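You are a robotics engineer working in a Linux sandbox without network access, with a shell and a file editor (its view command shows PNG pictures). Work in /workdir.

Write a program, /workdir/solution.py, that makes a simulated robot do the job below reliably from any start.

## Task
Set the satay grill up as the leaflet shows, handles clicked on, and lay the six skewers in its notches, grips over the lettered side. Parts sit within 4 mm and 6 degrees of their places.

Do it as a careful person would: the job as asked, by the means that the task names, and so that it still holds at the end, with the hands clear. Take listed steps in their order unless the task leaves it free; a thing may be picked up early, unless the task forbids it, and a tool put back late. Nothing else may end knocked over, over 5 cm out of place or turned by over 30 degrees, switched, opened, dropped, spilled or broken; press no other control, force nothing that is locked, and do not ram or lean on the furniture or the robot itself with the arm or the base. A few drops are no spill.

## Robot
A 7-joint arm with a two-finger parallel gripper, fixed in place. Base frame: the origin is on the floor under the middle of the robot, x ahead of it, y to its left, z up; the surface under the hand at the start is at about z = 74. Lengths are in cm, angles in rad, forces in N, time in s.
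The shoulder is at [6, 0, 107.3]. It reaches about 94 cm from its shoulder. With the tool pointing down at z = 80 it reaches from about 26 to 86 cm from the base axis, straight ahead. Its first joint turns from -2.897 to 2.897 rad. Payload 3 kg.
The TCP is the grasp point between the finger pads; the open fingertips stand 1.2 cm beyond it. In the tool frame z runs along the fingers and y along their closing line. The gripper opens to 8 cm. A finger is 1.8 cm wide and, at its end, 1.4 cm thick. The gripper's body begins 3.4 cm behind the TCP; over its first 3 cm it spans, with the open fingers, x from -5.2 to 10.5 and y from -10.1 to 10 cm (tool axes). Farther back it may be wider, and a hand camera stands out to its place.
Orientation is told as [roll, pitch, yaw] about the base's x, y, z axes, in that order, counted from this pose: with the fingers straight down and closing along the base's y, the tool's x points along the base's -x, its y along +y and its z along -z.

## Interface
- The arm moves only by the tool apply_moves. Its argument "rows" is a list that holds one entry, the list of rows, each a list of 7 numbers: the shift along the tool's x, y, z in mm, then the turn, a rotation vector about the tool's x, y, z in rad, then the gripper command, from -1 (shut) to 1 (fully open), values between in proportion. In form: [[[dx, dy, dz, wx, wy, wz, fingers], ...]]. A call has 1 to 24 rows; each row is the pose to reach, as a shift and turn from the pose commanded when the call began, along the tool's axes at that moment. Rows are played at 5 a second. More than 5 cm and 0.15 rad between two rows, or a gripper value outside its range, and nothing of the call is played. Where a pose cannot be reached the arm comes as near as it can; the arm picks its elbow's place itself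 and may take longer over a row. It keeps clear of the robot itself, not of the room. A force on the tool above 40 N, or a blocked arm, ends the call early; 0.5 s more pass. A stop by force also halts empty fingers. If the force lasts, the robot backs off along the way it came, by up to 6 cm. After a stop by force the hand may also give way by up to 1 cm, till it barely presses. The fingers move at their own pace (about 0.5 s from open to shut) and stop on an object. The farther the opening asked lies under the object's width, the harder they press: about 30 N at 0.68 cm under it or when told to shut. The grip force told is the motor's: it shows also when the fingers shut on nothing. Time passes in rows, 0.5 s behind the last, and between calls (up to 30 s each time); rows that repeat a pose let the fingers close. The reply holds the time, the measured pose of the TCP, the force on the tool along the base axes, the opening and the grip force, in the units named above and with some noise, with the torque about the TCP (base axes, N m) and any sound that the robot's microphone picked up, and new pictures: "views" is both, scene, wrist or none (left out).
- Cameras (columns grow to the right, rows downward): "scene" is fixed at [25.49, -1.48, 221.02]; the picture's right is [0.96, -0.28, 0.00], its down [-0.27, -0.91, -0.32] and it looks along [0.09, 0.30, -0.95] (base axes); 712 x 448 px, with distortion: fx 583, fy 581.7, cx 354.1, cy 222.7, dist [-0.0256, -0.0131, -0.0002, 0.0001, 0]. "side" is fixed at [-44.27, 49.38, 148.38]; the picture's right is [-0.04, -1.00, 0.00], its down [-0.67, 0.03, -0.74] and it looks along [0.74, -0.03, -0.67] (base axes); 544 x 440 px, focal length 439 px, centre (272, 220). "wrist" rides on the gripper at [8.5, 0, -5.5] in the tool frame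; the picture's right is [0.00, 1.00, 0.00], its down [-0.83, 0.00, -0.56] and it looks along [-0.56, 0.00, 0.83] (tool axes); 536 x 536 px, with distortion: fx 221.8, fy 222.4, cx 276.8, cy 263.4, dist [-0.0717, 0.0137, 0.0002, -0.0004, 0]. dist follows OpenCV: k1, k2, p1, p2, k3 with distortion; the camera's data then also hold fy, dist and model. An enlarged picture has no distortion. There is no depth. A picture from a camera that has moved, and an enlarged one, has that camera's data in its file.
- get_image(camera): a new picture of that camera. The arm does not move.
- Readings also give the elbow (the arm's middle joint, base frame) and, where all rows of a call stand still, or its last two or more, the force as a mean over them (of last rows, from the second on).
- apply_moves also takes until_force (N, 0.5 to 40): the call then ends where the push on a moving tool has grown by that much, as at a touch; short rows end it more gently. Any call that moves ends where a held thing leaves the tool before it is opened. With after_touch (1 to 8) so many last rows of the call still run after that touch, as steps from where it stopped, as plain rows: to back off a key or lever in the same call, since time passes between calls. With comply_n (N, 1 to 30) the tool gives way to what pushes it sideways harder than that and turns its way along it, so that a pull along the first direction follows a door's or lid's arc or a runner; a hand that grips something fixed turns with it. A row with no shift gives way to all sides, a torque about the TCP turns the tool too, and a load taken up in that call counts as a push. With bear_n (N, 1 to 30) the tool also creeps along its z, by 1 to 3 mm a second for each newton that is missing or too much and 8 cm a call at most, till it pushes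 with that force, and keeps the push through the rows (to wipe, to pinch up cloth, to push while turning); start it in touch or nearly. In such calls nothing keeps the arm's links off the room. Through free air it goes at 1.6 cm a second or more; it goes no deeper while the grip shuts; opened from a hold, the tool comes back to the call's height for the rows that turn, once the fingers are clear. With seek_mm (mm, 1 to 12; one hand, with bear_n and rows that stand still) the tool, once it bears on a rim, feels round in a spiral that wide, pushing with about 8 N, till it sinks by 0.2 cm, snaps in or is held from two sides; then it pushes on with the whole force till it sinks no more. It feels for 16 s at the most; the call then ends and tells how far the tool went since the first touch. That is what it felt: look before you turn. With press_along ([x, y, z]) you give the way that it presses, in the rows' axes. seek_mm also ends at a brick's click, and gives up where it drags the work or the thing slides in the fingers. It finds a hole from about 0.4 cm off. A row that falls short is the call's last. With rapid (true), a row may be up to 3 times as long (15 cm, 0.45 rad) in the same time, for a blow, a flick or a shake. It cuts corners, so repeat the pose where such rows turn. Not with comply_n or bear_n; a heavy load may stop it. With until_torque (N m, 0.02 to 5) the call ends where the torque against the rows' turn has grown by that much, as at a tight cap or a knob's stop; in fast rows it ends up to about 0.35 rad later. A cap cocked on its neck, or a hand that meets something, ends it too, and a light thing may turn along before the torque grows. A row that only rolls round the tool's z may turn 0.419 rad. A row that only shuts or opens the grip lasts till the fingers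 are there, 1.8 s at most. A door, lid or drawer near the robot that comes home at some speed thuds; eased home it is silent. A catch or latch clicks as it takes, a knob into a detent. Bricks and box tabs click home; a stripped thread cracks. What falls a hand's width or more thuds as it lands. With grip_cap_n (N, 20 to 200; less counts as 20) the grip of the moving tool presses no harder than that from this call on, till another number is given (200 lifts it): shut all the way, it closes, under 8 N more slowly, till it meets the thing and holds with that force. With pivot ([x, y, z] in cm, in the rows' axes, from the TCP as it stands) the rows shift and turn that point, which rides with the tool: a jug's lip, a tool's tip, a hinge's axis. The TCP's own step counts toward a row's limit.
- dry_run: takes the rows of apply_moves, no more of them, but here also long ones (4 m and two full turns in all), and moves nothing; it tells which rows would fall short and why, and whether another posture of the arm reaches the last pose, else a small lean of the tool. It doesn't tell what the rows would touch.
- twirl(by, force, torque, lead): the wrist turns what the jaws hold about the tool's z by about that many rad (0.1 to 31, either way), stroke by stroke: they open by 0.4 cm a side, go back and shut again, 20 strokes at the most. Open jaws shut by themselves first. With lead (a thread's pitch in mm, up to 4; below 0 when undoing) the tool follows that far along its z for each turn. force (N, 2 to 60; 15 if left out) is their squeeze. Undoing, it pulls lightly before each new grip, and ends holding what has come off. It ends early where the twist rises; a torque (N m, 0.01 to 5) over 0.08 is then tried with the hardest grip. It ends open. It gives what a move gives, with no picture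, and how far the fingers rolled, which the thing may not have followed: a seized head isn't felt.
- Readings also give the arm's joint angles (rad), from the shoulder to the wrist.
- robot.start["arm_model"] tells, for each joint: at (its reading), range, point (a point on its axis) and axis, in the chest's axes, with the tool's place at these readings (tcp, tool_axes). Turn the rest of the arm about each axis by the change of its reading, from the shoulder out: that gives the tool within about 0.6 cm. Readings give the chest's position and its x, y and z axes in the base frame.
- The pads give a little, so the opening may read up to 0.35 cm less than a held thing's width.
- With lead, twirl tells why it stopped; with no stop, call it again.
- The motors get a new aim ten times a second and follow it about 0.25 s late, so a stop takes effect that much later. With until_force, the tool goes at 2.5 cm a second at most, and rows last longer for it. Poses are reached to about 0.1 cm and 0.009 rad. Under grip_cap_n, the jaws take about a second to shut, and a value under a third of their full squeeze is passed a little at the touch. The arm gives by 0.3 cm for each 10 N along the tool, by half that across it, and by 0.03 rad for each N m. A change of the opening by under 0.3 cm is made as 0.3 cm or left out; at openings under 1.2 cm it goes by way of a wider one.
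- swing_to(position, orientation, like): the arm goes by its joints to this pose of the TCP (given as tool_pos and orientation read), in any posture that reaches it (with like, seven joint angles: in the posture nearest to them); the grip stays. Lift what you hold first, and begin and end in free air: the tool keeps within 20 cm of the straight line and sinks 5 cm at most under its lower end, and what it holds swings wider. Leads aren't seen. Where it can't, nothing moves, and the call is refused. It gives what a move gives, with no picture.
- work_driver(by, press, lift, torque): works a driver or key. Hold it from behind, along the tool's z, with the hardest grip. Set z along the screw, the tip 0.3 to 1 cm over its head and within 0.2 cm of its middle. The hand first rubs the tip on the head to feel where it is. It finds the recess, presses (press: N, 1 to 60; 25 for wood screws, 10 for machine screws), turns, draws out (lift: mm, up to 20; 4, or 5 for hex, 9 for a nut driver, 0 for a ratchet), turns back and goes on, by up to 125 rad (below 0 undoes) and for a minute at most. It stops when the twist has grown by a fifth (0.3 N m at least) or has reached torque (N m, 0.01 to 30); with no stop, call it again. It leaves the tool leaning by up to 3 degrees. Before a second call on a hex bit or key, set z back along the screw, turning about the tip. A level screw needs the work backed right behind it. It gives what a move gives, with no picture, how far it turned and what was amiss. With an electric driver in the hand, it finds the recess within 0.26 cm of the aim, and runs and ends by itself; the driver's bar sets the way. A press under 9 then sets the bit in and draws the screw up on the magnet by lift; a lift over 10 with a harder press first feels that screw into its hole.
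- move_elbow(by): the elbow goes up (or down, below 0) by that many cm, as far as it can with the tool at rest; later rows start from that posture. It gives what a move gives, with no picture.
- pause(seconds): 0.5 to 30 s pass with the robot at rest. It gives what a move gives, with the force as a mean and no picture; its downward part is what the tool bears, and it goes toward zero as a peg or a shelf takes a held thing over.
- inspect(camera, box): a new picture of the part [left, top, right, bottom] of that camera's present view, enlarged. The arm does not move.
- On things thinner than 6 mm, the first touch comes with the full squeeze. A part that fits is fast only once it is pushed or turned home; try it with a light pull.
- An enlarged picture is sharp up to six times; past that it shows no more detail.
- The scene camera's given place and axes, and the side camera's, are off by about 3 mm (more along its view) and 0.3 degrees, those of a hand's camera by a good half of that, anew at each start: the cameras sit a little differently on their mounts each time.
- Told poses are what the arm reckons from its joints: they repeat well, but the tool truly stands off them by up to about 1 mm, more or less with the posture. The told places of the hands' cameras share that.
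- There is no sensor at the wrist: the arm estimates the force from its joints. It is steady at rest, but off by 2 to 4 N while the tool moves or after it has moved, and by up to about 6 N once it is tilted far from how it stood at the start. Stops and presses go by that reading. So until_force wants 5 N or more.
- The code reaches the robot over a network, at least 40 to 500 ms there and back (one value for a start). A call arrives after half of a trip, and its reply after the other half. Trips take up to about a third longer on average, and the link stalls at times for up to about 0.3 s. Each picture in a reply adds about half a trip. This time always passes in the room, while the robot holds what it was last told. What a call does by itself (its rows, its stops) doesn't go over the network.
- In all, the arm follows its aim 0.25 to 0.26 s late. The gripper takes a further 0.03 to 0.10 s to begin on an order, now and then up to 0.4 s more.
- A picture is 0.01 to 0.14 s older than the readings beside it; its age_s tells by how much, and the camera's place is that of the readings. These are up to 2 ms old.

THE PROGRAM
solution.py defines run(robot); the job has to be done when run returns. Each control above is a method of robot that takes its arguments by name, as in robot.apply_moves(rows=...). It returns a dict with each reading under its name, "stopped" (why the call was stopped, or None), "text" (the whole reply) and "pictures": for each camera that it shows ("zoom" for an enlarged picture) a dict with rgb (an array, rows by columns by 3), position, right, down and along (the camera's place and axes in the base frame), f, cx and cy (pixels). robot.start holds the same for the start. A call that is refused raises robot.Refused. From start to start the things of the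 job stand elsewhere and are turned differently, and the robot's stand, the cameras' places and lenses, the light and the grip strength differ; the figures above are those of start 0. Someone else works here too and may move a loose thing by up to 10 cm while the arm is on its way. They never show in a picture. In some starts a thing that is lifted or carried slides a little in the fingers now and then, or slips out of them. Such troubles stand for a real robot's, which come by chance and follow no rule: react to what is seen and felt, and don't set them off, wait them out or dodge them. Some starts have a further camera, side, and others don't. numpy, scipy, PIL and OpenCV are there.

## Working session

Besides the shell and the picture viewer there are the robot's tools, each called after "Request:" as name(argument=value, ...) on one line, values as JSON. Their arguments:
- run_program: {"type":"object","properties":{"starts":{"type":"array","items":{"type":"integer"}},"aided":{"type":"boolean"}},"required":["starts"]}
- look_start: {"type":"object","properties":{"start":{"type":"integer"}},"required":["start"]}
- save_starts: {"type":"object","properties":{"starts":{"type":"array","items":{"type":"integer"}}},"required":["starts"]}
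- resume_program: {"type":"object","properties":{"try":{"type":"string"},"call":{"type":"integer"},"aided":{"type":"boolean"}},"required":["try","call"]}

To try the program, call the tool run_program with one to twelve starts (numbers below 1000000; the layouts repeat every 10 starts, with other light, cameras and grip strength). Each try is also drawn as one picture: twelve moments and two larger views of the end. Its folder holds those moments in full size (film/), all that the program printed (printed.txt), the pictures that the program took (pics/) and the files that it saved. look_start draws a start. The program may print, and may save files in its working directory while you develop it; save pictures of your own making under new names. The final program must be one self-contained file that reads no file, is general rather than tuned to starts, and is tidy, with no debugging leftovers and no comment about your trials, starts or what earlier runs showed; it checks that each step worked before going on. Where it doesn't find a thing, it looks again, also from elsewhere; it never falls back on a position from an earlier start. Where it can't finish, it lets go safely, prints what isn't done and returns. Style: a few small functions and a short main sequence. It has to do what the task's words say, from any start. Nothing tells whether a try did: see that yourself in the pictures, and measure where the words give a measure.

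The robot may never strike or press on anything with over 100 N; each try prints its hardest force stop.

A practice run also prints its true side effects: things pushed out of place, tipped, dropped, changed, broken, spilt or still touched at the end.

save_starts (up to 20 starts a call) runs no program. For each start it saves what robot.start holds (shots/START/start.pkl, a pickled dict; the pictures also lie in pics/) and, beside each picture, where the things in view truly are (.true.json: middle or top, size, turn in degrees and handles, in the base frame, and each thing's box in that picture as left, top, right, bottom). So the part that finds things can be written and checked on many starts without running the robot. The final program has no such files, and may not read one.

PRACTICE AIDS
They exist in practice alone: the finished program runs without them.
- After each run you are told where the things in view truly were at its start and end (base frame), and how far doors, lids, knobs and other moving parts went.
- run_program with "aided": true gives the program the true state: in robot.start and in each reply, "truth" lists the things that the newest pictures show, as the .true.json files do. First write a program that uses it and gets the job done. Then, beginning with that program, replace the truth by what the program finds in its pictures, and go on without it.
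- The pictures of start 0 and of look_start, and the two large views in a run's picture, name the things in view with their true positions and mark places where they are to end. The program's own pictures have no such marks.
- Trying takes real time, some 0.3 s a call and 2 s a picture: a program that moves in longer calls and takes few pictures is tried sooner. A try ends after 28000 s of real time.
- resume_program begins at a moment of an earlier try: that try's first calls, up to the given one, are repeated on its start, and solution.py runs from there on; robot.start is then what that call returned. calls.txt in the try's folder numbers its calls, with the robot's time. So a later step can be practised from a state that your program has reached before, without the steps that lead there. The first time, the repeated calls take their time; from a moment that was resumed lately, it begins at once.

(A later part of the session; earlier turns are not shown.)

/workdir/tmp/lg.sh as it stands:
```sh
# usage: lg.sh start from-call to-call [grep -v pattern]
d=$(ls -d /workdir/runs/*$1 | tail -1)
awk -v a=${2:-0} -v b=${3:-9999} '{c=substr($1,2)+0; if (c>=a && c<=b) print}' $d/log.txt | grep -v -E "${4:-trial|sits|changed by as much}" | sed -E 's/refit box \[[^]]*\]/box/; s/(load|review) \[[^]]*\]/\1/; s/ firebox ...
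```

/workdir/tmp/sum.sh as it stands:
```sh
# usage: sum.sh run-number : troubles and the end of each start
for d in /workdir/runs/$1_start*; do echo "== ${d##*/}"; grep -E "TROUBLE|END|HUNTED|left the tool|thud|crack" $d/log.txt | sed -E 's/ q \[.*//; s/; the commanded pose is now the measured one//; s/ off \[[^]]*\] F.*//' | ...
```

Request:
run_program(starts=[152,153,154,155,156,157,158,159,160,161,169,170], aided=true)

```text
start 152: the program ran to its end; ended at 926 s after 553 calls; force stops 0; side effects: none; picture: runs/064_start152/film.png
truly, at the start (base frame, cm): grill firebox middle [46.8, 34.4, 79.1], turned -51.0 degrees; fire grate middle [28.2, 53.8, 76.2], turned 49.0 degrees; charcoal log middle [5.3, 55.6, 75.7], turned -61.0 degrees; charcoal log middle [43.1, 79.4, 75.7], turned -140.0 degrees; charcoal log middle [37.4, 74.4, 75.7], turned -138.0 degrees; charcoal log middle [58.0, 48.3, 75.7], turned 3.0 degrees; notched rail middle [37.1, 17.5, 76.3], turned -50.0 degrees; notched rail middle [40.4, 20.3, 76.3], turned -50.0 degrees; shrimp skewer middle [58.3, -5.4, 75.1], turned -142.0 degrees; vegetable skewer middle [75.6, 11.9, 75.6], turned 40.0 degrees; shrimp skewer middle [63.8, 2.1, 75.5], turned 40.0 degrees; shrimp skewer middle [67.7, 5.4, 75.5], turned 40.0 degrees; vegetable skewer middle [72.2, 37.4, 74.8], turned -136.0 degrees; shrimp skewer middle [71.7, 8.7, 75.5], turned 40.0 degrees; grill handle middle [16.0, 39.3, 75.2], turned 79.0 degrees; grill handle middle [17.9, 60.5, 75.2], turned 118.0 degrees
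truly, at the end (base frame, cm): grill firebox middle [46.8, 34.4, 79.1], turned -51.0 degrees; fire grate middle [46.9, 34.3, 80.4], turned -51.0 degrees; charcoal log middle [41.0, 41.6, 80.5], turned -51.0 degrees; charcoal log middle [49.3, 31.3, 80.5], turned 129.0 degrees; charcoal log middle [44.4, 37.4, 80.5], turned 128.0 degrees; charcoal log middle [52.7, 27.1, 80.5], turned -50.0 degrees; notched rail middle [41.9, 30.5, 84.0], turned 129.0 degrees; notched rail middle [51.8, 38.3, 84.0], turned 129.0 degrees; shrimp skewer middle [52.2, 24.2, 85.0], turned -52.0 degrees; vegetable skewer middle [40.8, 38.2, 85.0], turned -51.0 degrees; shrimp skewer middle [38.0, 41.7, 85.0], turned -51.0 degrees; shrimp skewer middle [43.6, 34.6, 85.0], turned -51.0 degrees; vegetable skewer middle [49.2, 27.7, 85.0], turned -52.0 degrees; shrimp skewer middle [46.5, 31.2, 85.0], turned -51.0 degrees; grill handle middle [36.7, 47.1, 81.7], turned -51.0 degrees; grill handle middle [57.0, 21.6, 81.7], turned 128.0 degrees

start 153: the program ran to its end; ended at 828 s after 550 calls; force stops 0; side effects: none; picture: runs/064_start153/film.png
truly, at the start (base frame, cm): grill firebox middle [52.0, 14.6, 79.1], turned -92.0 degrees; fire grate middle [53.0, 41.7, 76.2], turned 0.0 degrees; charcoal log middle [44.6, 60.5, 75.7], turned -143.0 degrees; charcoal log middle [71.4, 31.9, 75.7], turned 77.0 degrees; charcoal log middle [56.3, 57.8, 75.7], turned -175.0 degrees; charcoal log middle [66.7, 57.7, 75.7], turned 74.0 degrees; notched rail middle [35.3, 18.3, 76.3], turned -91.0 degrees; notched rail middle [39.7, 18.2, 76.3], turned -91.0 degrees; shrimp skewer middle [36.0, -12.8, 75.5], turned 2.0 degrees; vegetable skewer middle [69.2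, 13.7, 74.8], turned -163.0 degrees; shrimp skewer middle [42.3, -18.3, 75.5], turned -3.0 degrees; shrimp skewer middle [47.4, -18.5, 75.5], turned -3.0 degrees; vegetable skewer middle [60.3, -21.4, 75.6], turned 2.0 degrees; shrimp skewer middle [52.5, -18.7, 75.5], turned -3.0 degrees; grill handle middle [34.5, 48.6, 75.2], turned -21.0 degrees; grill handle middle [33.1, 63.1, 75.2], turned 53.0 degrees
truly, at the end (base frame, cm): grill firebox middle [52.0, 14.6, 79.1], turned -92.0 degrees; fire grate middle [52.0, 14.6, 80.4], turned -91.0 degrees; charcoal log middle [52.3, 23.9, 80.5], turned -92.0 degrees; charcoal log middle [51.7, 5.3, 80.5], turned -92.0 degrees; charcoal log middle [52.1, 18.4, 80.5], turned 88.0 degrees; charcoal log middle [52.0, 10.7, 80.5], turned -92.0 degrees; notched rail middle [45.7, 14.9, 84.0], turned -92.0 degrees; notched rail middle [58.3, 14.4, 84.0], turned 88.0 degrees; shrimp skewer middle [50.0, 25.9, 85.0], turned -92.0 degrees; vegetable skewer middle [49.5, 7.9, 85.0], turned -92.0 degrees; shrimp skewer middle [49.8, 16.9, 85.0], turned -92.0 degrees; shrimp skewer middle [49.7, 12.4, 85.0], turned -92.0 degrees; vegetable skewer middle [49.9, 21.4, 85.0], turned -92.0 degrees; shrimp skewer middle [49.5, 3.5, 85.0], turned -92.0 degrees; grill handle middle [52.5, 30.9, 81.7], turned -91.0 degrees; grill handle middle [51.6, -1.7, 81.7], turned -92.0 degrees
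Trying again: the arm was stopped on its way (stopped in row 3: the held thing left the tool; the commanded pose is now the measured one)
Trying again: the arm was stopped on its way (stopped in row 4: the held thing left the tool; the commanded pose is now the measured one)

start 154: the program ran to its end; ended at 611 s after 463 calls; force stops 0; side effects: none; picture: runs/064_start154/film.png
truly, at the start (base frame, cm): grill firebox middle [58.7, 22.6, 79.1], turned -41.0 degrees; fire grate middle [37.7, 39.0, 76.2], turned 48.0 degrees; charcoal log middle [16.9, 55.0, 75.7], turned -80.0 degrees; charcoal log middle [42.0, 71.8, 75.7], turned -67.0 degrees; charcoal log middle [33.5, 63.1, 75.7], turned 123.0 degrees; charcoal log middle [29.2, 50.2, 75.7], turned -68.0 degrees; notched rail middle [42.2, 8.3, 76.3], turned -49.0 degrees; notched rail middle [45.5, 11.2, 76.3], turned -49.0 degrees; shrimp skewer middle [61.3, -14.3, 75.2], turned -135.0 degrees; vegetable skewer middle [82.6, -1.9, 75.6], turned 45.0 degrees; shrimp skewer middle [71.8, -12.7, 75.5], turned 45.0 degrees; shrimp skewer middle [75.4, -9.1, 75.5], turned 45.0 degrees; vegetable skewer middle [86.2, 1.7, 75.6], turned 45.0 degrees; shrimp skewer middle [79.0, -5.5, 75.5], turned 45.0 degrees; grill handle middle [13.9, 40.1, 75.2], turned -78.0 degrees; grill handle middle [25.9, 24.2, 75.2], turned -106.0 degrees
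truly, at the end (base frame, cm): grill firebox middle [58.7, 22.6, 79.1], turned -41.0 degrees; fire grate middle [58.7, 22.5, 80.4], turned 139.0 degrees; charcoal log middle [65.8, 16.4, 80.5], turned -40.0 degrees; charcoal log middle [61.7, 19.9, 80.5], turned -43.0 degrees; charcoal log middle [55.8, 25.0, 80.5], turned 139.0 degrees; charcoal log middle [51.7, 28.7, 80.5], turned -41.0 degrees; notched rail middle [54.6, 17.7, 84.0], turned 139.0 degrees; notched rail middle [62.9, 27.2, 84.0], turned 139.0 degrees; shrimp skewer middle [48.7, 28.1, 85.0], turned -41.0 degrees; vegetable skewer middle [52.1, 25.2, 85.0], turned -41.0 degrees; shrimp skewer middle [55.4, 22.2, 85.0], turned -41.0 degrees; shrimp skewer middle [59.0, 19.3, 85.0], turned -41.0 degrees; vegetable skewer middle [62.3, 16.4, 85.0], turned -41.0 degrees; shrimp skewer middle [65.8, 13.5, 85.0], turned -41.0 degrees; grill handle middle [71.0, 11.9, 81.7], turned -41.0 degrees; grill handle middle [46.4, 33.2, 81.7], turned 140.0 degrees

start 155: the program ran to its end; ended at 643 s after 488 calls; force stops 0; side effects: none; picture: runs/064_start155/film.png
truly, at the start (base frame, cm): grill firebox middle [47.7, 41.4, 79.1], turned -40.0 degrees; fire grate middle [31.5, 60.9, 76.2], turned 46.0 degrees; charcoal log middle [5.0, 70.5, 75.7], turned -13.0 degrees; charcoal log middle [19.4, 74.0, 75.7], turned -112.0 degrees; charcoal log middle [51.2, 59.7, 75.7], turned -41.0 degrees; charcoal log middle [44.1, 78.2, 75.7], turned -141.0 degrees; notched rail middle [33.6, 29.8, 76.3], turned -44.0 degrees; notched rail middle [36.6, 33.0, 76.3], turned -44.0 degrees; shrimp skewer middle [60.2, 1.9, 75.5], turned 45.0 degrees; vegetable skewer middle [74.5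, 16.4, 75.6], turned 45.0 degrees; shrimp skewer middle [63.8, 5.6, 75.5], turned 45.0 degrees; shrimp skewer middle [67.3, 9.2, 75.5], turned 45.0 degrees; vegetable skewer middle [82.7, 22.6, 75.4], turned -103.0 degrees; shrimp skewer middle [70.9, 12.8, 75.5], turned 45.0 degrees; grill handle middle [9.2, 56.0, 75.2], turned 76.0 degrees; grill handle middle [18.1, 43.9, 75.2], turned 54.0 degrees
truly, at the end (base frame, cm): grill firebox middle [47.7, 41.4, 79.1], turned -40.0 degrees; fire grate middle [47.7, 41.3, 80.4], turned -40.0 degrees; charcoal log middle [44.8, 43.8, 80.5], turned -40.0 degrees; charcoal log middle [54.9, 35.5, 80.5], turned -39.0 degrees; charcoal log middle [40.5, 47.4, 80.5], turned -40.0 degrees; charcoal log middle [50.7, 38.9, 80.5], turned 140.0 degrees; notched rail middle [43.7, 36.5, 84.0], turned 140.0 degrees; notched rail middle [51.9, 46.2, 84.0], turned 140.0 degrees; shrimp skewer middle [37.5, 46.6, 85.0], turned -40.0 degrees; vegetable skewer middle [51.4, 35.3, 85.0], turned -40.0 degrees; shrimp skewer middle [44.5, 41.0, 85.0], turned -40.0 degrees; shrimp skewer middle [47.9, 38.0, 85.0], turned -40.0 degrees; vegetable skewer middle [41.1, 43.9, 85.0], turned -40.0 degrees; shrimp skewer middle [54.9, 32.4, 85.0], turned -40.0 degrees; grill handle middle [60.2, 31.0, 81.7], turned -40.0 degrees; grill handle middle [35.2, 51.9, 81.7], turned -40.0 degrees
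Trying again: the log is not where it was

start 156: the program ran to its end; ended at 730 s after 529 calls; force stops 0; side effects: none; picture: runs/064_start156/film.png
truly, at the start (base frame, cm): grill firebox middle [41.5, 40.5, 79.1], turned -42.0 degrees; fire grate middle [22.1, 59.9, 76.2], turned 45.0 degrees; charcoal log middle [3.5, 70.9, 75.7], turned -31.0 degrees; charcoal log middle [16.2, 75.3, 75.7], turned -101.0 degrees; charcoal log middle [37.6, 74.4, 75.7], turned -124.0 degrees; charcoal log middle [25.2, 83.9, 75.7], turned 138.0 degrees; notched rail middle [26.3, 30.0, 76.3], turned -47.0 degrees; notched rail middle [29.5, 33.0, 76.3], turned -47.0 degrees; shrimp skewer middle [50.6, 1.2, 75.2], turned 38.0 degrees; vegetable skewer middle [67.2, 19.7, 75.6], turned 47.0 degrees; shrimp skewer middle [56.7, 8.5, 75.5], turned 47.0 degrees; shrimp skewer middle [60.2, 12.2, 75.5], turned 47.0 degrees; vegetable skewer middle [62.1, 40.7, 74.8], turned -116.0 degrees; shrimp skewer middle [63.7, 16.0, 75.5], turned 47.0 degrees; grill handle middle [2.3, 54.5, 75.2], turned 54.0 degrees; grill handle middle [10.6, 44.1, 75.2], turned 67.0 degrees
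truly, at the end (base frame, cm): grill firebox middle [41.5, 40.5, 79.1], turned -42.0 degrees; fire grate middle [41.4, 40.5, 80.4], turned -42.0 degrees; charcoal log middle [34.5, 46.9, 80.5], turned -42.0 degrees; charcoal log middle [48.4, 34.3, 80.5], turned 138.0 degrees; charcoal log middle [38.6, 43.2, 80.5], turned 138.0 degrees; charcoal log middle [44.2, 37.9, 80.5], turned 137.0 degrees; notched rail middle [37.2, 35.9, 84.0], turned 138.0 degrees; notched rail middle [45.6, 45.2, 84.0], turned 138.0 degrees; shrimp skewer middle [31.7, 46.5, 85.0], turned -42.0 degrees; vegetable skewer middle [34.9, 43.3, 85.0], turned -42.0 degrees; shrimp skewer middle [38.2, 40.4, 85.0], turned -42.0 degrees; shrimp skewer middle [41.5, 37.1, 85.0], turned -42.0 degrees; vegetable skewer middle [44.9, 34.3, 85.0], turned -42.0 degrees; shrimp skewer middle [48.2, 31.2, 85.0], turned -42.0 degrees; grill handle middle [53.5, 29.5, 81.7], turned -42.0 degrees; grill handle middle [29.4, 51.5, 81.7], turned -43.0 degrees

start 157: the program ran to its end; ended at 684 s after 458 calls; force stops 0; side effects: none; picture: runs/064_start157/film.png
truly, at the start (base frame, cm): grill firebox middle [41.3, 49.9, 79.1], turned -36.0 degrees; fire grate middle [19.9, 65.1, 76.2], turned 44.0 degrees; charcoal log middle [-0.3, 80.8, 75.7], turned 137.0 degrees; charcoal log middle [16.7, 78.6, 75.7], turned 50.0 degrees; charcoal log middle [45.9, 65.3, 75.7], turned -144.0 degrees; charcoal log middle [30.0, 83.1, 75.7], turned 132.0 degrees; notched rail middle [28.7, 35.7, 76.3], turned -45.0 degrees; notched rail middle [31.8, 38.8, 76.3], turned -45.0 degrees; shrimp skewer middle [46.1, 13.1, 74.7], turned 46.0 degrees; vegetable skewer middle [68.1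, 29.3, 75.6], turned 51.0 degrees; shrimp skewer middle [58.3, 13.1, 75.5], turned -129.0 degrees; shrimp skewer middle [61.7, 21.4, 75.5], turned 51.0 degrees; vegetable skewer middle [74.7, 31.7, 75.6], turned -138.0 degrees; shrimp skewer middle [64.9, 25.4, 75.5], turned 51.0 degrees; grill handle middle [2.3, 64.5, 75.2], turned 83.0 degrees; grill handle middle [10.4, 48.2, 75.2], turned -137.0 degrees
truly, at the end (base frame, cm): grill firebox middle [41.3, 49.9, 79.1], turned -36.0 degrees; fire grate middle [41.4, 49.8, 80.4], turned -37.0 degrees; charcoal log middle [48.7, 44.3, 80.5], turned 144.0 degrees; charcoal log middle [33.7, 55.4, 80.5], turned -36.0 degrees; charcoal log middle [38.2, 52.2, 80.5], turned 144.0 degrees; charcoal log middle [44.4, 47.5, 80.5], turned 143.0 degrees; notched rail middle [37.7, 44.7, 84.0], turned 144.0 degrees; notched rail middle [45.2, 54.9, 84.0], turned 144.0 degrees; shrimp skewer middle [30.9, 54.6, 85.0], turned -37.0 degrees; vegetable skewer middle [34.5, 52.0, 85.0], turned -37.0 degrees; shrimp skewer middle [38.1, 49.3, 85.0], turned -37.0 degrees; shrimp skewer middle [41.8, 46.6, 85.0], turned -36.0 degrees; vegetable skewer middle [45.3, 43.9, 85.0], turned -37.0 degrees; shrimp skewer middle [49.0, 41.3, 85.0], turned -37.0 degrees; grill handle middle [54.4, 40.2, 81.7], turned -37.0 degrees; grill handle middle [28.2, 59.5, 81.7], turned 144.0 degrees

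start 158: the program ran to its end; ended at 148 s after 64 calls; force stops 0; side effects: none; picture: runs/064_start158/film.png
truly, at the start (base frame, cm): grill firebox middle [60.0, 15.6, 79.1], turned -94.0 degrees; fire grate middle [58.0, 41.7, 76.2], turned 0.0 degrees; charcoal log middle [49.2, 54.0, 75.7], turned 0.0 degrees; charcoal log middle [55.0, 53.1, 75.7], turned -2.0 degrees; charcoal log middle [62.1, 55.5, 75.7], turned -3.0 degrees; charcoal log middle [73.2, 54.7, 75.7], turned -147.0 degrees; notched rail middle [41.4, 18.0, 76.3], turned -98.0 degrees; notched rail middle [45.8, 17.5, 76.3], turned -98.0 degrees; shrimp skewer middle [40.8, -17.7, 75.5], turned -1.0 degrees; vegetable skewer middle [61.2, -17.9, 75.6], turned -1.0 degrees; shrimp skewer middle [45.9, -17.8, 75.5], turned -1.0 degrees; shrimp skewer middle [51.0, -17.8, 75.5], turned -1.0 degrees; vegetable skewer middle [83.1, -12.5, 74.8], turned 163.0 degrees; shrimp skewer middle [56.1, -17.9, 75.5], turned -1.0 degrees; grill handle middle [57.9, 66.7, 75.2], turned 100.0 degrees; grill handle middle [40.5, 49.2, 75.2], turned 0.0 degrees
truly, at the end (base frame, cm): grill firebox middle [60.0, 15.6, 79.1], turned -94.0 degrees; fire grate middle [58.0, 41.7, 76.2], turned 0.0 degrees; charcoal log middle [49.2, 54.0, 75.7], turned 0.0 degrees; charcoal log middle [55.0, 53.1, 75.7], turned -2.0 degrees; charcoal log middle [62.1, 55.5, 75.7], turned -3.0 degrees; charcoal log middle [73.2, 54.7, 75.7], turned -147.0 degrees; notched rail middle [41.4, 18.0, 76.3], turned -98.0 degrees; notched rail middle [45.8, 17.5, 76.3], turned -98.0 degrees; shrimp skewer middle [40.8, -17.7, 75.5], turned -1.0 degrees; vegetable skewer middle [61.2, -17.9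, 75.6], turned -1.0 degrees; shrimp skewer middle [45.9, -17.8, 75.5], turned -1.0 degrees; shrimp skewer middle [51.0, -17.8, 75.5], turned -1.0 degrees; vegetable skewer middle [83.1, -12.5, 74.8], turned 163.0 degrees; shrimp skewer middle [56.1, -17.9, 75.5], turned -1.0 degrees; grill handle middle [61.4, 72.6, 75.2], turned 102.0 degrees; grill handle middle [61.2, 31.8, 81.7], turned -94.0 degrees
Trying again: no handle can be reached
Trying again: no handle can be reached
Trying again: no handle can be reached
Trying again: no handle can be reached
Trying again: no handle can be reached
Trying again: no handle can be reached
Trying again: no handle can be reached
Trying again: no handle can be reached
Trying again: no handle can be reached
Stopped: no handle can be reached. Not in place: handle, grate, log, log, log, log, rail, rail, vegetable skewer, shrimp skewer, shrimp skewer, vegetable skewer, shrimp skewer, shrimp skewer

start 159: the program ran to its end; ended at 879 s after 517 calls; force stops 0; side effects: none; picture: runs/064_start159/film.png
truly, at the start (base frame, cm): grill firebox middle [39.6, 45.7, 79.1], turned 137.0 degrees; fire grate middle [15.9, 58.4, 76.2], turned 41.0 degrees; charcoal log middle [-11.6, 60.9, 75.7], turned 38.0 degrees; charcoal log middle [-1.9, 75.0, 75.7], turned 41.0 degrees; charcoal log middle [35.2, 78.9, 75.7], turned 78.0 degrees; charcoal log middle [17.1, 80.9, 75.7], turned -49.0 degrees; notched rail middle [23.8, 24.9, 76.3], turned -44.0 degrees; notched rail middle [26.9, 28.0, 76.3], turned -44.0 degrees; shrimp skewer middle [46.9, 5.8, 75.5], turned 45.0 degrees; vegetable skewer middle [61.2, 20.3, 75.6], turned 45.0 degrees; shrimp skewer middle [50.5, 9.4, 75.5], turned 45.0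 degrees; shrimp skewer middle [54.0, 13.0, 75.5], turned 45.0 degrees; vegetable skewer middle [75.8, 29.5, 74.9], turned 101.0 degrees; shrimp skewer middle [57.6, 16.7, 75.5], turned 45.0 degrees; grill handle middle [6.2, 63.3, 75.2], turned 143.0 degrees; grill handle middle [21.5, 41.7, 75.2], turned -137.0 degrees
truly, at the end (base frame, cm): grill firebox middle [39.6, 45.7, 79.1], turned 137.0 degrees; fire grate middle [39.7, 45.7, 80.4], turned 137.0 degrees; charcoal log middle [46.4, 39.5, 80.5], turned 136.0 degrees; charcoal log middle [32.9, 52.2, 80.5], turned 136.0 degrees; charcoal log middle [36.6, 48.5, 80.5], turned 136.0 degrees; charcoal log middle [42.4, 43.1, 80.5], turned 136.0 degrees; notched rail middle [43.9, 50.3, 84.0], turned -43.0 degrees; notched rail middle [35.2, 41.2, 84.0], turned -43.0 degrees; shrimp skewer middle [49.3, 39.7, 85.0], turned 136.0 degrees; vegetable skewer middle [46.1, 42.8, 85.0], turned 136.0 degrees; shrimp skewer middle [42.8, 45.8, 85.0], turned 136.0 degrees; shrimp skewer middle [39.5, 48.9, 85.0], turned 136.0 degrees; vegetable skewer middle [36.3, 52.1, 85.0], turned 136.0 degrees; shrimp skewer middle [33.0, 55.1, 85.0], turned 136.0 degrees; grill handle middle [51.4, 34.5, 81.7], turned -43.0 degrees; grill handle middle [27.7, 56.9, 81.7], turned -43.0 degrees
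Trying again: the arm was stopped on its way (stopped in row 3: the held thing left the tool; the commanded pose is now the measured one)

start 160: the program ran to its end; ended at 682 s after 494 calls; force stops 0; side effects: none; picture: runs/064_start160/film.png
truly, at the start (base frame, cm): grill firebox middle [39.8, 41.1, 79.1], turned -46.0 degrees; fire grate middle [20.2, 57.0, 76.2], turned 46.0 degrees; charcoal log middle [9.3, 65.1, 75.7], turned 103.0 degrees; charcoal log middle [36.2, 80.6, 75.7], turned 87.0 degrees; charcoal log middle [12.3, 75.1, 75.7], turned -147.0 degrees; charcoal log middle [23.5, 80.1, 75.7], turned 25.0 degrees; notched rail middle [27.5, 29.0, 76.3], turned -41.0 degrees; notched rail middle [30.3, 32.3, 76.3], turned -41.0 degrees; shrimp skewer middle [47.5, 7.2, 75.4], turned -123.0 degrees; vegetable skewer middle [72.4, 19.7, 75.6], turned -150.0 degrees; shrimp skewer middle [56.6, 9.7, 75.5], turned 45.0 degrees; shrimp skewer middle [60.2, 13.3, 75.5], turned 45.0 degrees; vegetable skewer middle [67.7, 38.6, 74.8], turned -143.0 degrees; shrimp skewer middle [63.8, 16.9, 75.5], turned 45.0 degrees; grill handle middle [-5.2, 65.8, 75.2], turned -88.0 degrees; grill handle middle [3.4, 53.8, 75.2], turned 150.0 degrees
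truly, at the end (base frame, cm): grill firebox middle [39.8, 41.1, 79.1], turned -46.0 degrees; fire grate middle [39.7, 41.2, 80.4], turned -46.0 degrees; charcoal log middle [33.3, 47.9, 80.5], turned 134.0 degrees; charcoal log middle [42.4, 38.4, 80.5], turned 132.0 degrees; charcoal log middle [46.3, 34.4, 80.5], turned 134.0 degrees; charcoal log middle [37.0, 43.9, 80.5], turned -46.0 degrees; notched rail middle [35.3, 36.7, 84.0], turned 134.0 degrees; notched rail middle [44.2, 45.6, 84.0], turned 134.0 degrees; shrimp skewer middle [30.3, 47.6, 85.0], turned -46.0 degrees; vegetable skewer middle [33.4, 44.4, 85.0], turned -46.0 degrees; shrimp skewer middle [36.6, 41.2, 85.0], turned -46.0 degrees; shrimp skewer middle [39.7, 37.9, 85.0], turned -46.0 degrees; vegetable skewer middle [42.7, 34.7, 85.0], turned -45.0 degrees; shrimp skewer middle [45.9, 31.5, 85.0], turned -45.0 degrees; grill handle middle [51.2, 29.4, 81.7], turned -45.0 degrees; grill handle middle [28.4, 52.8, 81.7], turned 135.0 degrees
Trying again: the arm was stopped on its way (stopped in row 3: the held thing left the tool; the commanded pose is now the measured one)

start 161: the program ran to its end; ended at 679 s after 517 calls; force stops 0; side effects: none; picture: runs/064_start161/film.png
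truly, at the start (base frame, cm): grill firebox middle [55.6, 33.3, 79.1], turned -47.0 degrees; fire grate middle [35.1, 54.7, 76.2], turned 60.0 degrees; charcoal log middle [18.4, 62.1, 75.7], turned -41.0 degrees; charcoal log middle [37.6, 77.9, 75.7], turned -71.0 degrees; charcoal log middle [22.8, 72.0, 75.7], turned 49.0 degrees; charcoal log middle [55.1, 50.7, 75.7], turned -134.0 degrees; notched rail middle [42.2, 22.3, 76.3], turned -46.0 degrees; notched rail middle [45.4, 25.4, 76.3], turned -46.0 degrees; shrimp skewer middle [64.1, -4.0, 75.1], turned -128.0 degrees; vegetable skewer middle [81.6, 13.4, 75.6], turned 45.0 degrees; shrimp skewer middle [70.7, 2.6, 75.5], turned 45.0 degrees; shrimp skewer middle [74.4, 6.2, 75.5], turned 45.0 degrees; vegetable skewer middle [86.1, 15.4, 75.6], turned -132.0 degrees; shrimp skewer middle [78.0, 9.8, 75.5], turned 45.0 degrees; grill handle middle [9.8, 56.2, 75.2], turned 31.0 degrees; grill handle middle [18.1, 44.9, 75.2], turned 59.0 degrees
truly, at the end (base frame, cm): grill firebox middle [55.6, 33.3, 79.1], turned -47.0 degrees; fire grate middle [55.8, 33.2, 80.4], turned -48.0 degrees; charcoal log middle [49.3, 40.1, 80.5], turned -47.0 degrees; charcoal log middle [58.2, 30.4, 80.5], turned -48.0 degrees; charcoal log middle [62.0, 26.4, 80.5], turned -45.0 degrees; charcoal log middle [53.0, 36.2, 80.5], turned 133.0 degrees; notched rail middle [51.1, 29.0, 84.0], turned 133.0 degrees; notched rail middle [60.3, 37.5, 84.0], turned 133.0 degrees; shrimp skewer middle [46.5, 40.0, 85.0], turned -48.0 degrees; vegetable skewer middle [58.5, 26.8, 85.0], turned -47.0 degrees; shrimp skewer middle [52.3, 33.2, 85.0], turned -48.0 degrees; shrimp skewer middle [55.4, 29.9, 85.0], turned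 -48.0 degrees; vegetable skewer middle [49.5, 36.7, 85.0], turned -47.0 degrees; shrimp skewer middle [61.6, 23.4, 85.0], turned -47.0 degrees; grill handle middle [66.7, 21.3, 81.7], turned -47.0 degrees; grill handle middle [44.6, 45.3, 81.7], turned -48.0 degrees

start 169: the program ran to its end; ended at 790 s after 512 calls; force stops 0; side effects: none; picture: runs/064_start169/film.png
truly, at the start (base frame, cm): grill firebox middle [39.6, 45.7, 79.1], turned 137.0 degrees; fire grate middle [15.9, 58.4, 76.2], turned 41.0 degrees; charcoal log middle [-11.5, 60.9, 75.7], turned 38.0 degrees; charcoal log middle [-1.9, 75.0, 75.7], turned 41.0 degrees; charcoal log middle [35.2, 78.9, 75.7], turned 78.0 degrees; charcoal log middle [17.1, 80.9, 75.7], turned -49.0 degrees; notched rail middle [23.9, 24.9, 76.3], turned -44.0 degrees; notched rail middle [26.9, 28.0, 76.3], turned -44.0 degrees; shrimp skewer middle [46.9, 5.8, 75.5], turned 45.0 degrees; vegetable skewer middle [61.2, 20.3, 75.6], turned 45.0 degrees; shrimp skewer middle [50.5, 9.4, 75.5], turned 45.0 degrees; shrimp skewer middle [54.0, 13.0, 75.5], turned 45.0 degrees; vegetable skewer middle [75.8, 29.5, 74.9], turned 101.0 degrees; shrimp skewer middle [57.6, 16.7, 75.5], turned 45.0 degrees; grill handle middle [6.2, 63.3, 75.2], turned 143.0 degrees; grill handle middle [21.5, 41.7, 75.2], turned -137.0 degrees
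truly, at the end (base frame, cm): grill firebox middle [39.6, 45.7, 79.1], turned 137.0 degrees; fire grate middle [39.7, 45.7, 80.4], turned 137.0 degrees; charcoal log middle [46.4, 39.3, 80.5], turned 136.0 degrees; charcoal log middle [32.8, 52.1, 80.5], turned 134.0 degrees; charcoal log middle [36.7, 48.4, 80.5], turned 135.0 degrees; charcoal log middle [42.4, 43.0, 80.5], turned 136.0 degrees; notched rail middle [44.0, 50.2, 84.0], turned -43.0 degrees; notched rail middle [35.4, 41.0, 84.0], turned -44.0 degrees; shrimp skewer middle [49.5, 39.7, 85.0], turned 137.0 degrees; vegetable skewer middle [46.2, 42.8, 85.0], turned 137.0 degrees; shrimp skewer middle [42.9, 45.9, 85.0], turned 137.0 degrees; shrimp skewer middle [39.7, 48.9, 85.0], turned 137.0 degrees; vegetable skewer middle [36.4, 52.0, 85.0], turned 137.0 degrees; shrimp skewer middle [33.2, 55.2, 85.0], turned 137.0 degrees; grill handle middle [51.5, 34.5, 81.7], turned -43.0 degrees; grill handle middle [27.8, 56.9, 81.7], turned -43.0 degrees

start 170: the program ran to its end; ended at 706 s after 525 calls; force stops 0; side effects: none; picture: runs/064_start170/film.png
truly, at the start (base frame, cm): grill firebox middle [39.8, 41.1, 79.1], turned -46.0 degrees; fire grate middle [20.2, 57.0, 76.2], turned 46.0 degrees; charcoal log middle [9.3, 65.1, 75.7], turned 103.0 degrees; charcoal log middle [36.2, 80.6, 75.7], turned 87.0 degrees; charcoal log middle [12.3, 75.1, 75.7], turned -147.0 degrees; charcoal log middle [23.5, 80.1, 75.7], turned 25.0 degrees; notched rail middle [27.5, 29.0, 76.3], turned -41.0 degrees; notched rail middle [30.3, 32.3, 76.3], turned -41.0 degrees; shrimp skewer middle [47.5, 7.2, 75.4], turned -123.0 degrees; vegetable skewer middle [72.4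, 19.7, 75.6], turned -150.0 degrees; shrimp skewer middle [56.6, 9.7, 75.5], turned 45.0 degrees; shrimp skewer middle [60.2, 13.3, 75.5], turned 45.0 degrees; vegetable skewer middle [67.7, 38.6, 74.8], turned -143.0 degrees; shrimp skewer middle [63.8, 16.9, 75.5], turned 45.0 degrees; grill handle middle [-5.2, 65.8, 75.2], turned -88.0 degrees; grill handle middle [3.4, 53.8, 75.2], turned 150.0 degrees
truly, at the end (base frame, cm): grill firebox middle [39.8, 41.1, 79.1], turned -46.0 degrees; fire grate middle [39.9, 41.1, 80.4], turned -46.0 degrees; charcoal log middle [33.2, 47.8, 80.5], turned 134.0 degrees; charcoal log middle [42.6, 38.3, 80.5], turned 135.0 degrees; charcoal log middle [46.4, 34.4, 80.5], turned 134.0 degrees; charcoal log middle [37.0, 43.8, 80.5], turned -45.0 degrees; notched rail middle [35.4, 36.7, 84.0], turned 134.0 degrees; notched rail middle [44.4, 45.4, 84.0], turned 134.0 degrees; shrimp skewer middle [30.2, 47.3, 85.0], turned -46.0 degrees; vegetable skewer middle [33.4, 44.3, 85.0], turned -46.0 degrees; shrimp skewer middle [36.7, 41.2, 85.0], turned -46.0 degrees; shrimp skewer middle [39.8, 37.8, 85.0], turned -46.0 degrees; vegetable skewer middle [42.9, 34.6, 85.0], turned -46.0 degrees; shrimp skewer middle [46.1, 31.6, 85.0], turned -46.0 degrees; grill handle middle [51.2, 29.4, 81.7], turned -45.0 degrees; grill handle middle [28.4, 52.8, 81.7], turned 135.0 degrees
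Trying again: the log is not where it was
```

```bash
cd /workdir; sh tmp/sum.sh 064; python tmp/endstats.py 064; W=200 sh tmp/lg.sh 064_start158 40 70 | head -60
```

```text
== 064_start152
[550 924s] END worst 0.22
== 064_start153
[163 273s] reply stopped in row 3: the held thing left the tool at [56.88 47.97 81.43 -100.47 0.23 -179.94]
[352 542s] reply stopped in row 4: the held thing left the tool at [61.61 -19.28 80.76 -102.82 0.17 -179.89]
[547 826s] END worst 0.30 log-4 [0.1 0. 0.] a0 t60; shri11 [-0.1 0.3 0.] a0 t0
== 064_start154
[460 610s] END worst 0.21
== 064_start155
[105 170s] TROUBLE the log is not where it was
[485 643s] END worst 0.20
== 064_start156
[526 729s] END worst 0.31 shri-11 [0. 0.3 0.] a0 t0
== 064_start157
[455 682s] END worst 0.22
== 064_start158
[60 138s] TROUBLE no handle can be reached
[60 138s] TROUBLE no handle can be reached
[60 138s] TROUBLE no handle can be reached
[60 138s] TROUBLE no handle can be reached
[60 138s] TROUBLE no handle can be reached
[60 138s] TROUBLE no handle can be reached
[60 138s] TROUBLE no handle can be reached
[60 138s] TROUBLE no handle can be reached
[60 138s] TROUBLE no handle can be reached
[60 138s] TROUBLE no handle can be reached
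[61 146s] END worst 47.22 hand16 [-32.5 0.1 0.] a0 t0; grat0 [-25.9 -3.8 -4.2] a-86 t0; log-9 [-27.8 -7.6 -4.8] a-88 t0; log9 [-46.4 -7.6 -4.8] a-88 t0; log-4 [-33.2 -7.6 -4.8] a-88 t0
== 064_start159
[76 167s] reply stopped in row 3: the held thing left the tool at [14.5 41.58 82.36 -46.62 -0.11 179.71]
[514 877s] END worst 0.21
== 064_start160
[137 208s] reply stopped in row 3: the held thing left the tool at [12.23 75.16 81.34 -56.7 -0.4 179.89]
[491 681s] END worst 0.20 log9 [0. 0. 0.] a0 t60
== 064_start161
[514 678s] END worst 0.37 vege-7 [0.1 0.3 0.] a0 t0; shri-11 [0.2 0.3 0.] a-1 t0
== 064_start169
[509 789s] END worst 0.21
== 064_start170
[111 171s] TROUBLE the log is not where it was
[522 705s] END worst 0.34 shri11 [0. 0.3 0.] a0 t0
0 handle -16,0 11 mean [-0.04  0.03  0.05  0.18] sd [0.04 0.09 0.   0.72] max [0.09 0.14 0.05 1.  ]
1 handle 16,0 12 mean [ 0.05 -0.03  0.05  0.  ] sd [0.04 0.1  0.   0.58] max [0.11 0.17 0.05 1.  ]
2 grate 0,0 11 mean [ 0.03 -0.02 -0.05 -0.09] sd [0.11 0.05 0.   0.51] max [0.21 0.08 0.05 1.  ]
3 log -9,0 11 mean [-0.04 -0.   -0.   -0.18] sd [0.08 0.05 0.   0.39] max [0.18 0.1  0.   1.  ]
4 log 9,0 11 mean [ 0.05 -0.02 -0.    0.09] sd [0.05 0.09 0.   1.24] max [0.13 0.18 0.   3.  ]
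5 log -4,0 11 mean [ 0.04 -0.01 -0.   -0.18] sd [0.07 0.07 0.   0.57] max [0.14 0.14 0.   1.  ]
6 log 4,0 11 mean [ 0.02 -0.02 -0.   -0.82] sd [0.1  0.07 0.   0.94] max [0.2  0.14 0.   2.  ]
7 rail 0,-6 11 mean [0.02 0.03 0.   0.  ] sd [0.1  0.04 0.   0.  ] max [0.15 0.1  0.   0.  ]
8 rail 0,6 11 mean [ 0.05 -0.02  0.   -0.09] sd [0.13 0.04 0.   0.29] max [0.22 0.09 0.   1.  ]
9 vegeta -7,0 11 mean [ 0.02  0.09 -0.05 -0.18] sd [0.05 0.06 0.   0.39] max [0.1  0.26 0.05 1.  ]
10 shrimp -11,0 11 mean [ 0.06  0.07 -0.05 -0.27] sd [0.08 0.16 0.   0.45] max [0.19 0.31 0.05 1.  ]
11 shrimp -2,0 11 mean [ 0.02  0.07 -0.05 -0.27] sd [0.06 0.09 0.   0.45] max [0.14 0.24 0.05 1.  ]
12 vegeta 7,0 11 mean [-0.01  0.05 -0.05 -0.18] sd [0.08 0.07 0.   0.57] max [0.17 0.14 0.05 1.  ]
13 shrimp 2,0 11 mean [ 0.05  0.05 -0.05 -0.18] sd [0.08 0.1  0.   0.39] max [0.14 0.18 0.05 1.  ]
14 shrimp 11,0 11 mean [ 0.    0.1  -0.05 -0.18] sd [0.08 0.14 0.   0.57] max [0.15 0.33 0.05 1.  ]
[40] load s=0.98 n=72 err=[0. 0. 0. -0.5] tilt=1 handle moved [-0.02 -0.01 0. -0.06 0.01 -0.01]
[40] box s=0.98 n=71 err=[0. 0. 0. -0.1]
[45] load s=0.98 n=72 err=[0. 0. 0. 0.1] tilt=1 handle moved [-0.01 0.02 0.01 0.04 -0.03 -0.01]
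[45] box s=0.97 n=47 err=[0. 0. 0.1 -0.1]
[45] lowered -0.073
[53] reply snap at [61.17 31.83 84.16 176.22 0.11 180.] off [-0.04 0.01 -1.24 0. -0. 0.] F [-8.4, -6.6, 24.1]
[53] press True 0.036 [-8.4, -6.6, 24.1]
[54] reply at [61.14 31.82 85.87 176.22 0.11 -179.89] off [0.03 -0.01 1.29 0. 0. 0.] F [0.6, 0.5, -1.5]
[54] PLAN handle [58.13 66.79 74.04 10.83 0.06 -0.02] grip [-1.6 0.4 3.79 -135. 15. 0.] 0.000 [-5.36 -4.5]
[58] locate [57.99 66.68 74.05 9.67 0.08 -0.06] s=1.00 n=99 err=[-0.1 0. 0. -0.3] handle
[60] locate [61.47 72.53 74.04 11.99 -0.01 0.] s=0.98 n=146 err=[-0.1 0.1 0. 0.] handle
[60] TROUBLE no handle can be reached
[60] TROUBLE no handle can be reached
[60] TROUBLE no handle can be reached
[60] TROUBLE no handle can be reached
[60] TROUBLE no handle can be reached
[60] TROUBLE no handle can be reached
[60] TROUBLE no handle can be reached
[60] TROUBLE no handle can be reached
[60] TROUBLE no handle can be reached
[60] TROUBLE no handle can be reached
[61] END worst 47.22 hand16 [-32.5 0.1 0.] a0 t0; grat0 [-25.9 -3.8 -4.2] a-86 t0; log-9 [-27.8 -7.6 -4.8] a-88 t0; log9 [-46.4 -7.6 -4.8] a-88 t0; log-4 [-33.2 -7.6 -4.8] a-88 t0
```

```bash
cd /workdir; cat tmp/t66.py; cat tmp/moved.py; cat tmp/devtail.py; cat tmp/mkresume.py
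```

```text
exec(open('/workdir/tmp/dev.py').read())
import re
def state(L,call):
    b,v=replay(L,[c for c in L.calls if c<=call and L.rows[L.calls.index(c)][1]=='wrist'][-1]); b.missing=[]; b.held=None
    first=[q[6] for q in L.rows if q[6] and len(q[6]['things'])>10][0]
    b.table=[c[:2] for n,P,h in first['things'] if h is None for c in apply(np.array(P),KINDS[n].shape.solids[0].corners)]
    for t in b.things:
        if t.holder is b.box: t.seat=min((s for s in SEATS if s.kind is t.kind), key=lambda s: distance(s.place, t.place))
    return b,first
rng=np.random.default_rng(1); res={}
for s in map(int,sys.argv[1:]):
    L=Looks(f'060_start{s}')
    plans=[(int(m.group(1)),m.group(2)) for l in open(L.dir+'/log.txt') for m in [re.match(r'\[(\d+) \d+s\] PLAN ([a-z ]+) \[.*None',l)] if m]
    for name,seats in (('handle',HANDLE_SEATS),('grate',GRATE_SEATS),('log',LOG_SEATS),('shrimp skewer',SKEWER_SEATS)):
        call=[c for c,n in plans if n==name][-1]+4
        b,first=state(L,call); kind=KINDS[name]
        if not b.loose(kind): print('skip',s,name); continue
        part=b.loose(kind)[0]; ways=ways_in(b,b.box,b.empty(seats)[:1]); low=b.ground(part,*b.loose(BOARD),ceiling=5.5)
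        homes=[np.array(P) for n,P,h in first['things'] if n.split()[-1]==name.split()[-1]]
        for mode in ('moved','dropped'):
            n=0
            while n<8:
                H=homes[rng.integers(len(homes))]
                if mode=='moved':
                    a=rng.uniform(0,2*PI); r=rng.uniform(4,10); T=pose(H[0,3]+r*np.cos(a),H[1,3]+r*np.sin(a),0,heading(H)+rng.normal()*0.3)
                else:
                    k=rng.uniform(0.3,1); T=pose(*((1-k)*H[:2,3]+k*b.box.pose[:2,3]+rng.normal(size=2)*6),0,rng.uniform(0,2*PI))
                T=b.at_rest(kind,T); skin=apply(T,kind.shape.skin)
                if low.overlap(skin,0.2)>0.1 or b.overhang(T[:2,3])>(3 if mode=='moved' else -2): 
                    if rng.random()<0.01: n+=1
                    continue
                n+=1; part.put(T); part.was_lost=False
                try: p=plan_fetch(b,kind,ways); out='grasp' if p.shift is None else 'slide'
                except Trouble: out='NONE'; print(s,name,mode,'at',six(T)[[0,1,3]],'in box',six(inv(b.box.pose)@T)[[0,1,3]],'r',b.arm.polar(T)[1].round(),'ovh',b.overhang(T[:2,3]).round(1),flush=True)
                res.setdefault((name,mode),[]).append(out)
for k,v in res.items(): print(k,{o:v.count(o) for o in set(v)})
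exec(open('/workdir/tmp/dev.py').read())
import re
for d in sorted(glob.glob(f'/workdir/runs/{sys.argv[1]}_start*')):
    plan=None; out=[]
    for l in open(d+'/log.txt'):
        m=re.match(r'\[(\d+) \d+s\] PLAN ([a-z ]+) \[([^\]]*)\]',l)
        if m: plan=(m.group(2),np.array(m.group(3).split(),float)); continue
        m=re.match(r'\[(\d+) \d+s\] locate \[([^\]]*)\] s=(\S+) n=\d+ (?:err=\[.*\] )?(?:tilt=\d+ )?([a-z ]+)$',l.strip())
        if m and plan and m.group(4)==plan[0]:
            p=np.array(m.group(2).split(),float); dd=norm(p[:2]-plan[1][:2])
            if dd>1.2 or float(m.group(3))<0.5: out.append(f'{m.group(1)}:{plan[0]} d={dd:.1f} a={p[3]-plan[1][3]:.0f} s={m.group(3)}')
            plan=(plan[0],p)
    print(d.split('/')[-1],out)


np.set_printoptions(precision=2, suppress=True, linewidth=200)
DEV = {'truth': {}, 'calls': 0, 'time': 0}
def six(T):
    r = Rotation.from_matrix(T[:3, :3]).as_euler('xyz', degrees=True)
    return np.r_[T[:3, 3], r[::-1]].round(2) + 0.0
def true_pose(t):
    n = t['name']; x, y, z = t['centre']; a = t['yaw'] * DEG
    if 'firebox' in n: return FIREBOX, pose(x, y, z - 5.1, a)
    if 'grate' in n: return GRATE, pose(x, y, z - 2.25, a + PI / 2)
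    if 'log' in n: return LOG, pose(x, y, z - 1.7, a + PI / 2)
    if 'handle' in n: return HANDLE, pose(x, y, z - 1.2, a + PI / 2)
    if 'rail' in n: return RAIL, pose(x, y, z - 1.8, a)
    if 'skewer' in n: return (SHRIMP if 'shrimp' in n else VEGETABLE), pose(x, y, z, a + PI / 2) @ pose(2.4)
    return None, None
def note(*items):
    out = []
    for i, item in enumerate(items):
        if isinstance(item, Fit):
            out.append(f'{six(item.pose)} s={item.support:.2f} n={item.points}')
            if i + 1 < len(items) and isinstance(items[i + 1], Kind):
                kind = items[i + 1]
                near = [(T, t) for t in DEV['truth'] for k, T in [true_pose(t)] if k is kind]
                if near:
                    T, t = min(near, key=lambda p: distance(p[0], item.pose))
                    e = six(inv(T) @ level(item.pose))[:4]
                    e[3] = (e[3] + kind.period / DEG / 2) % (kind.period / DEG) - kind.period / DEG / 2
                    out.append(f"err={e.round(1) + 0.0}" + (f" tilt={t['tilt']}" if t.get('tilt') else ''))
        elif isinstance(item, Kind): out.append(item.name)
        elif isinstance(item, np.ndarray) and item.shape == (4, 4): out.append(str(six(item)))
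        elif isinstance(item, (float, np.floating)): out.append(f'{item:.3f}')
        else: out.append(str(item))
    line = f"[{DEV['calls']} {DEV['time']:.0f}s] " + ' '.join(' '.join(out).split()).replace('[ ', '[').replace(' ]', ']')
    if DEV.get('offline'): print(line)
    else:
        with open('log.txt', 'a') as f: f.write(line + '\n')
def note_reply(reply, goal):
    DEV['calls'] += 1; DEV['time'] = reply['time']
    extra = [line for line in reply['text'].split('\n') if line.split(':')[0] not in reply and not line.startswith('stops so far')]
    tool = tool_at(*reply['tool_pos'], *reply['orientation'][::-1]); err = step_between(goal, tool)
    if reply['stopped'] or reply.get('heard') or extra or norm(err[:3]) > 0.4 or norm(err[3:]) > 0.04:
        note('  reply', reply['stopped'] or '', reply.get('heard', ''), ' | '.join(extra)[:170], 'at', tool, 'off', err, 'F', reply['force'], 'q', np.array(reply['joint angles']))
def note_picture(arm, name):
    DEV['calls'] += 1
    import json
    with open('looks.txt', 'a') as f:
        f.write(json.dumps([DEV['calls'], name, arm.opening, arm.tool.tolist(), arm.reply['elbow'], arm.cameras[name].mount.tolist(), dev_state()]) + '\n')
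def dev_start(robot, bench):
    import json
    DEV['truth'] = robot.start.get('truth', []); json.dump(DEV['truth'], open('truth.json', 'w'))
    DEV['bench'] = bench
def dev_truth(reply):
    new = reply.get('truth') or []
    if new:
        DEV['truth'] = new
        import json
        with open('truths.txt', 'a') as f: f.write(json.dumps([DEV['calls'], new]) + '\n')
def dev_score(tr):
    B=[true_pose(t)[1] for t in tr if 'firebox' in t['name']][0]
    if DEV.get('bench') and abs(wrap(heading(B) - heading(DEV['bench'].box.pose))) > 2: B = B @ pose(yaw=PI)
    out = []; worst = 0
    for seat in SEATS:
        P = seat.place.copy()
        if seat.kind is LOG: P[0, 3] = np.sign(P[0, 3]) * (9.3 if abs(P[0, 3]) > 6 else 3.9)
        c = [(T, t) for t in tr for k, T in [true_pose(t)] if k is seat.kind]
        if not c: out.append(seat.kind.name[:4] + '?'); continue
        T, t = min(c, key=lambda p: distance(p[0], B @ P))
        e = (inv(B) @ T)[:3, 3] - P[:3, 3]; a = ((heading(T) - heading(B @ P)) / DEG + seat.kind.period / DEG / 2) % (seat.kind.period / DEG) - seat.kind.period / DEG / 2
        worst = max(worst, norm(e))
        if norm(e) > 0.25 or abs(a) > 3 or t['tilt'] > 3: out.append(f"{seat.kind.name[:4]}{P[0, 3]:.0f} {e.round(1) + 0.0} a{a:.0f} t{t['tilt']}")
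    return f'worst {worst:.2f} ' + '; '.join(out[:5])
def dev_end(robot, bench):
    if not robot.start.get('truth'): return note('END')
    tr = []
    for cam in bench.arm.cameras:
        tr += [t for t in robot.get_image(camera=cam).get('truth', []) if t['centre'] not in [u['centre'] for u in tr]]
    note('END', dev_score(tr))
def dev_state():
    b = DEV.get('bench')
    if not b: return None
    ix = lambda t: b.things.index(t) if t in b.things else None
    return dict(things=[(t.kind.name, t.place.tolist(), ix(t.holder)) for t in b.things], held=ix(b.held), grip=b.grip.tolist() if b.held else None, centre=b.centre.tolist())
def dev_drops(plan):
    """plan: {kind name: list of row numbers after the pick at which the fingers open}"""
    follow = Arm.follow; count = {'rows': 0, 'held': None}
    def dropping(arm, path, **options):
        b = DEV.get('bench'); held = b and b.held
        if held is not count['held']: count.update(rows=0, held=held)
        rows = plan.get(held.kind.name.split()[-1]) if held else None
        if rows and not options and arm.reply['finger_force'] > 2.5:
            k = rows[0] - count['rows']; count['rows'] += len(path)
            if k < len(path):
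                rows.pop(0); k = max(k, 0); tool = arm.tool; path = path[:k + 3][:24]
                grip = lambda i: (arm.asked_opening if i < k else min(arm.opening + 1.0, 8)) / 4 - 1
                arm.reply = arm.robot.apply_moves(rows=[[[*(step_between(tool, T) * [10, 10, 10, 1, 1, 1]).tolist(), grip(i)] for i, T in enumerate(path)]])
                DEV['calls'] += 1; note('FORCED DROP', held.kind, path[k])
                follow(arm, [arm.tool] * 2); return False
        return follow(arm, path, **options)
    Arm.follow = dropping
def dev_dice(robot):
    return np.random.default_rng(int(robot.start['pictures']['wrist']['rgb'].sum()))
# usage: mkresume.py run_start look_call experiment.py : solution.py = build + state at that look + experiment
exec(open('/workdir/tmp/dev.py').read())
L=Looks(sys.argv[1]); r=L.rows[L.calls.index(int(sys.argv[2]))]; b,v=replay(L,r[0])
first=[q[6] for q in L.rows if q[6] and len(q[6]['things'])>10][0]
table=[c[:2].round(1).tolist() for n,P,h in first['things'] if h is None for c in apply(np.array(P),KINDS[n].shape.solids[0].corners)]
home=[P for n,P,h in first['things'] if n=='rail stand'][0]
st=dict(r[6],mount=r[5] if r[1]=='wrist' else None,greys={n:[g.tolist() for g in c.greys[:7]] for n,c in L.cams.items()},table=table,home=home,shoulder=b.arm.shoulder.tolist(),calls=r[0])
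os.system('sh /workdir/tmp/build.sh')
open('/workdir/solution.py','a').write('\nSTATE='+repr(st)+'''
def dev_resume(robot):
    class R: start = dict(robot.start, pictures={'wrist': 0, 'scene': 0}, arm_model={'point': [0, 0]}, **{'chest position': STATE['shoulder']})
    b = Bench(R); b.arm.robot = robot; b.arm.reply = robot.pause(seconds=0.5); b.missing = []; dev_start(robot, b)
    K = {k.name: k for k in (FIREBOX, LEAFLET, BOARD, STAND, GRATE, HANDLE, LOG, RAIL, FALLEN_RAIL, SHRIMP, VEGETABLE)}
    b.things = [Thing(K[n], np.array(P)) for n, P, h in STATE['things']]
    for t, (n, P, h) in zip(b.things, STATE['things']):
        t.holder = None if h is None else b.things[h]
        t.home = np.array(STATE['home']) if t.kind is STAND else t.place
        if h == 0: t.seat = min((s for s in SEATS if s.kind is t.kind), key=lambda s: distance(s.place, t.place))
    b.box = b.things[0]; b.centre = np.array(STATE['centre']); b.table = STATE['table']
    b.arm.cameras['wrist'].mount = np.array(STATE['mount'])
    for n, g in STATE['greys'].items(): b.arm.cameras[n].greys = [np.array(x) for x in g]
    return b
'''+open(sys.argv[3]).read())
```

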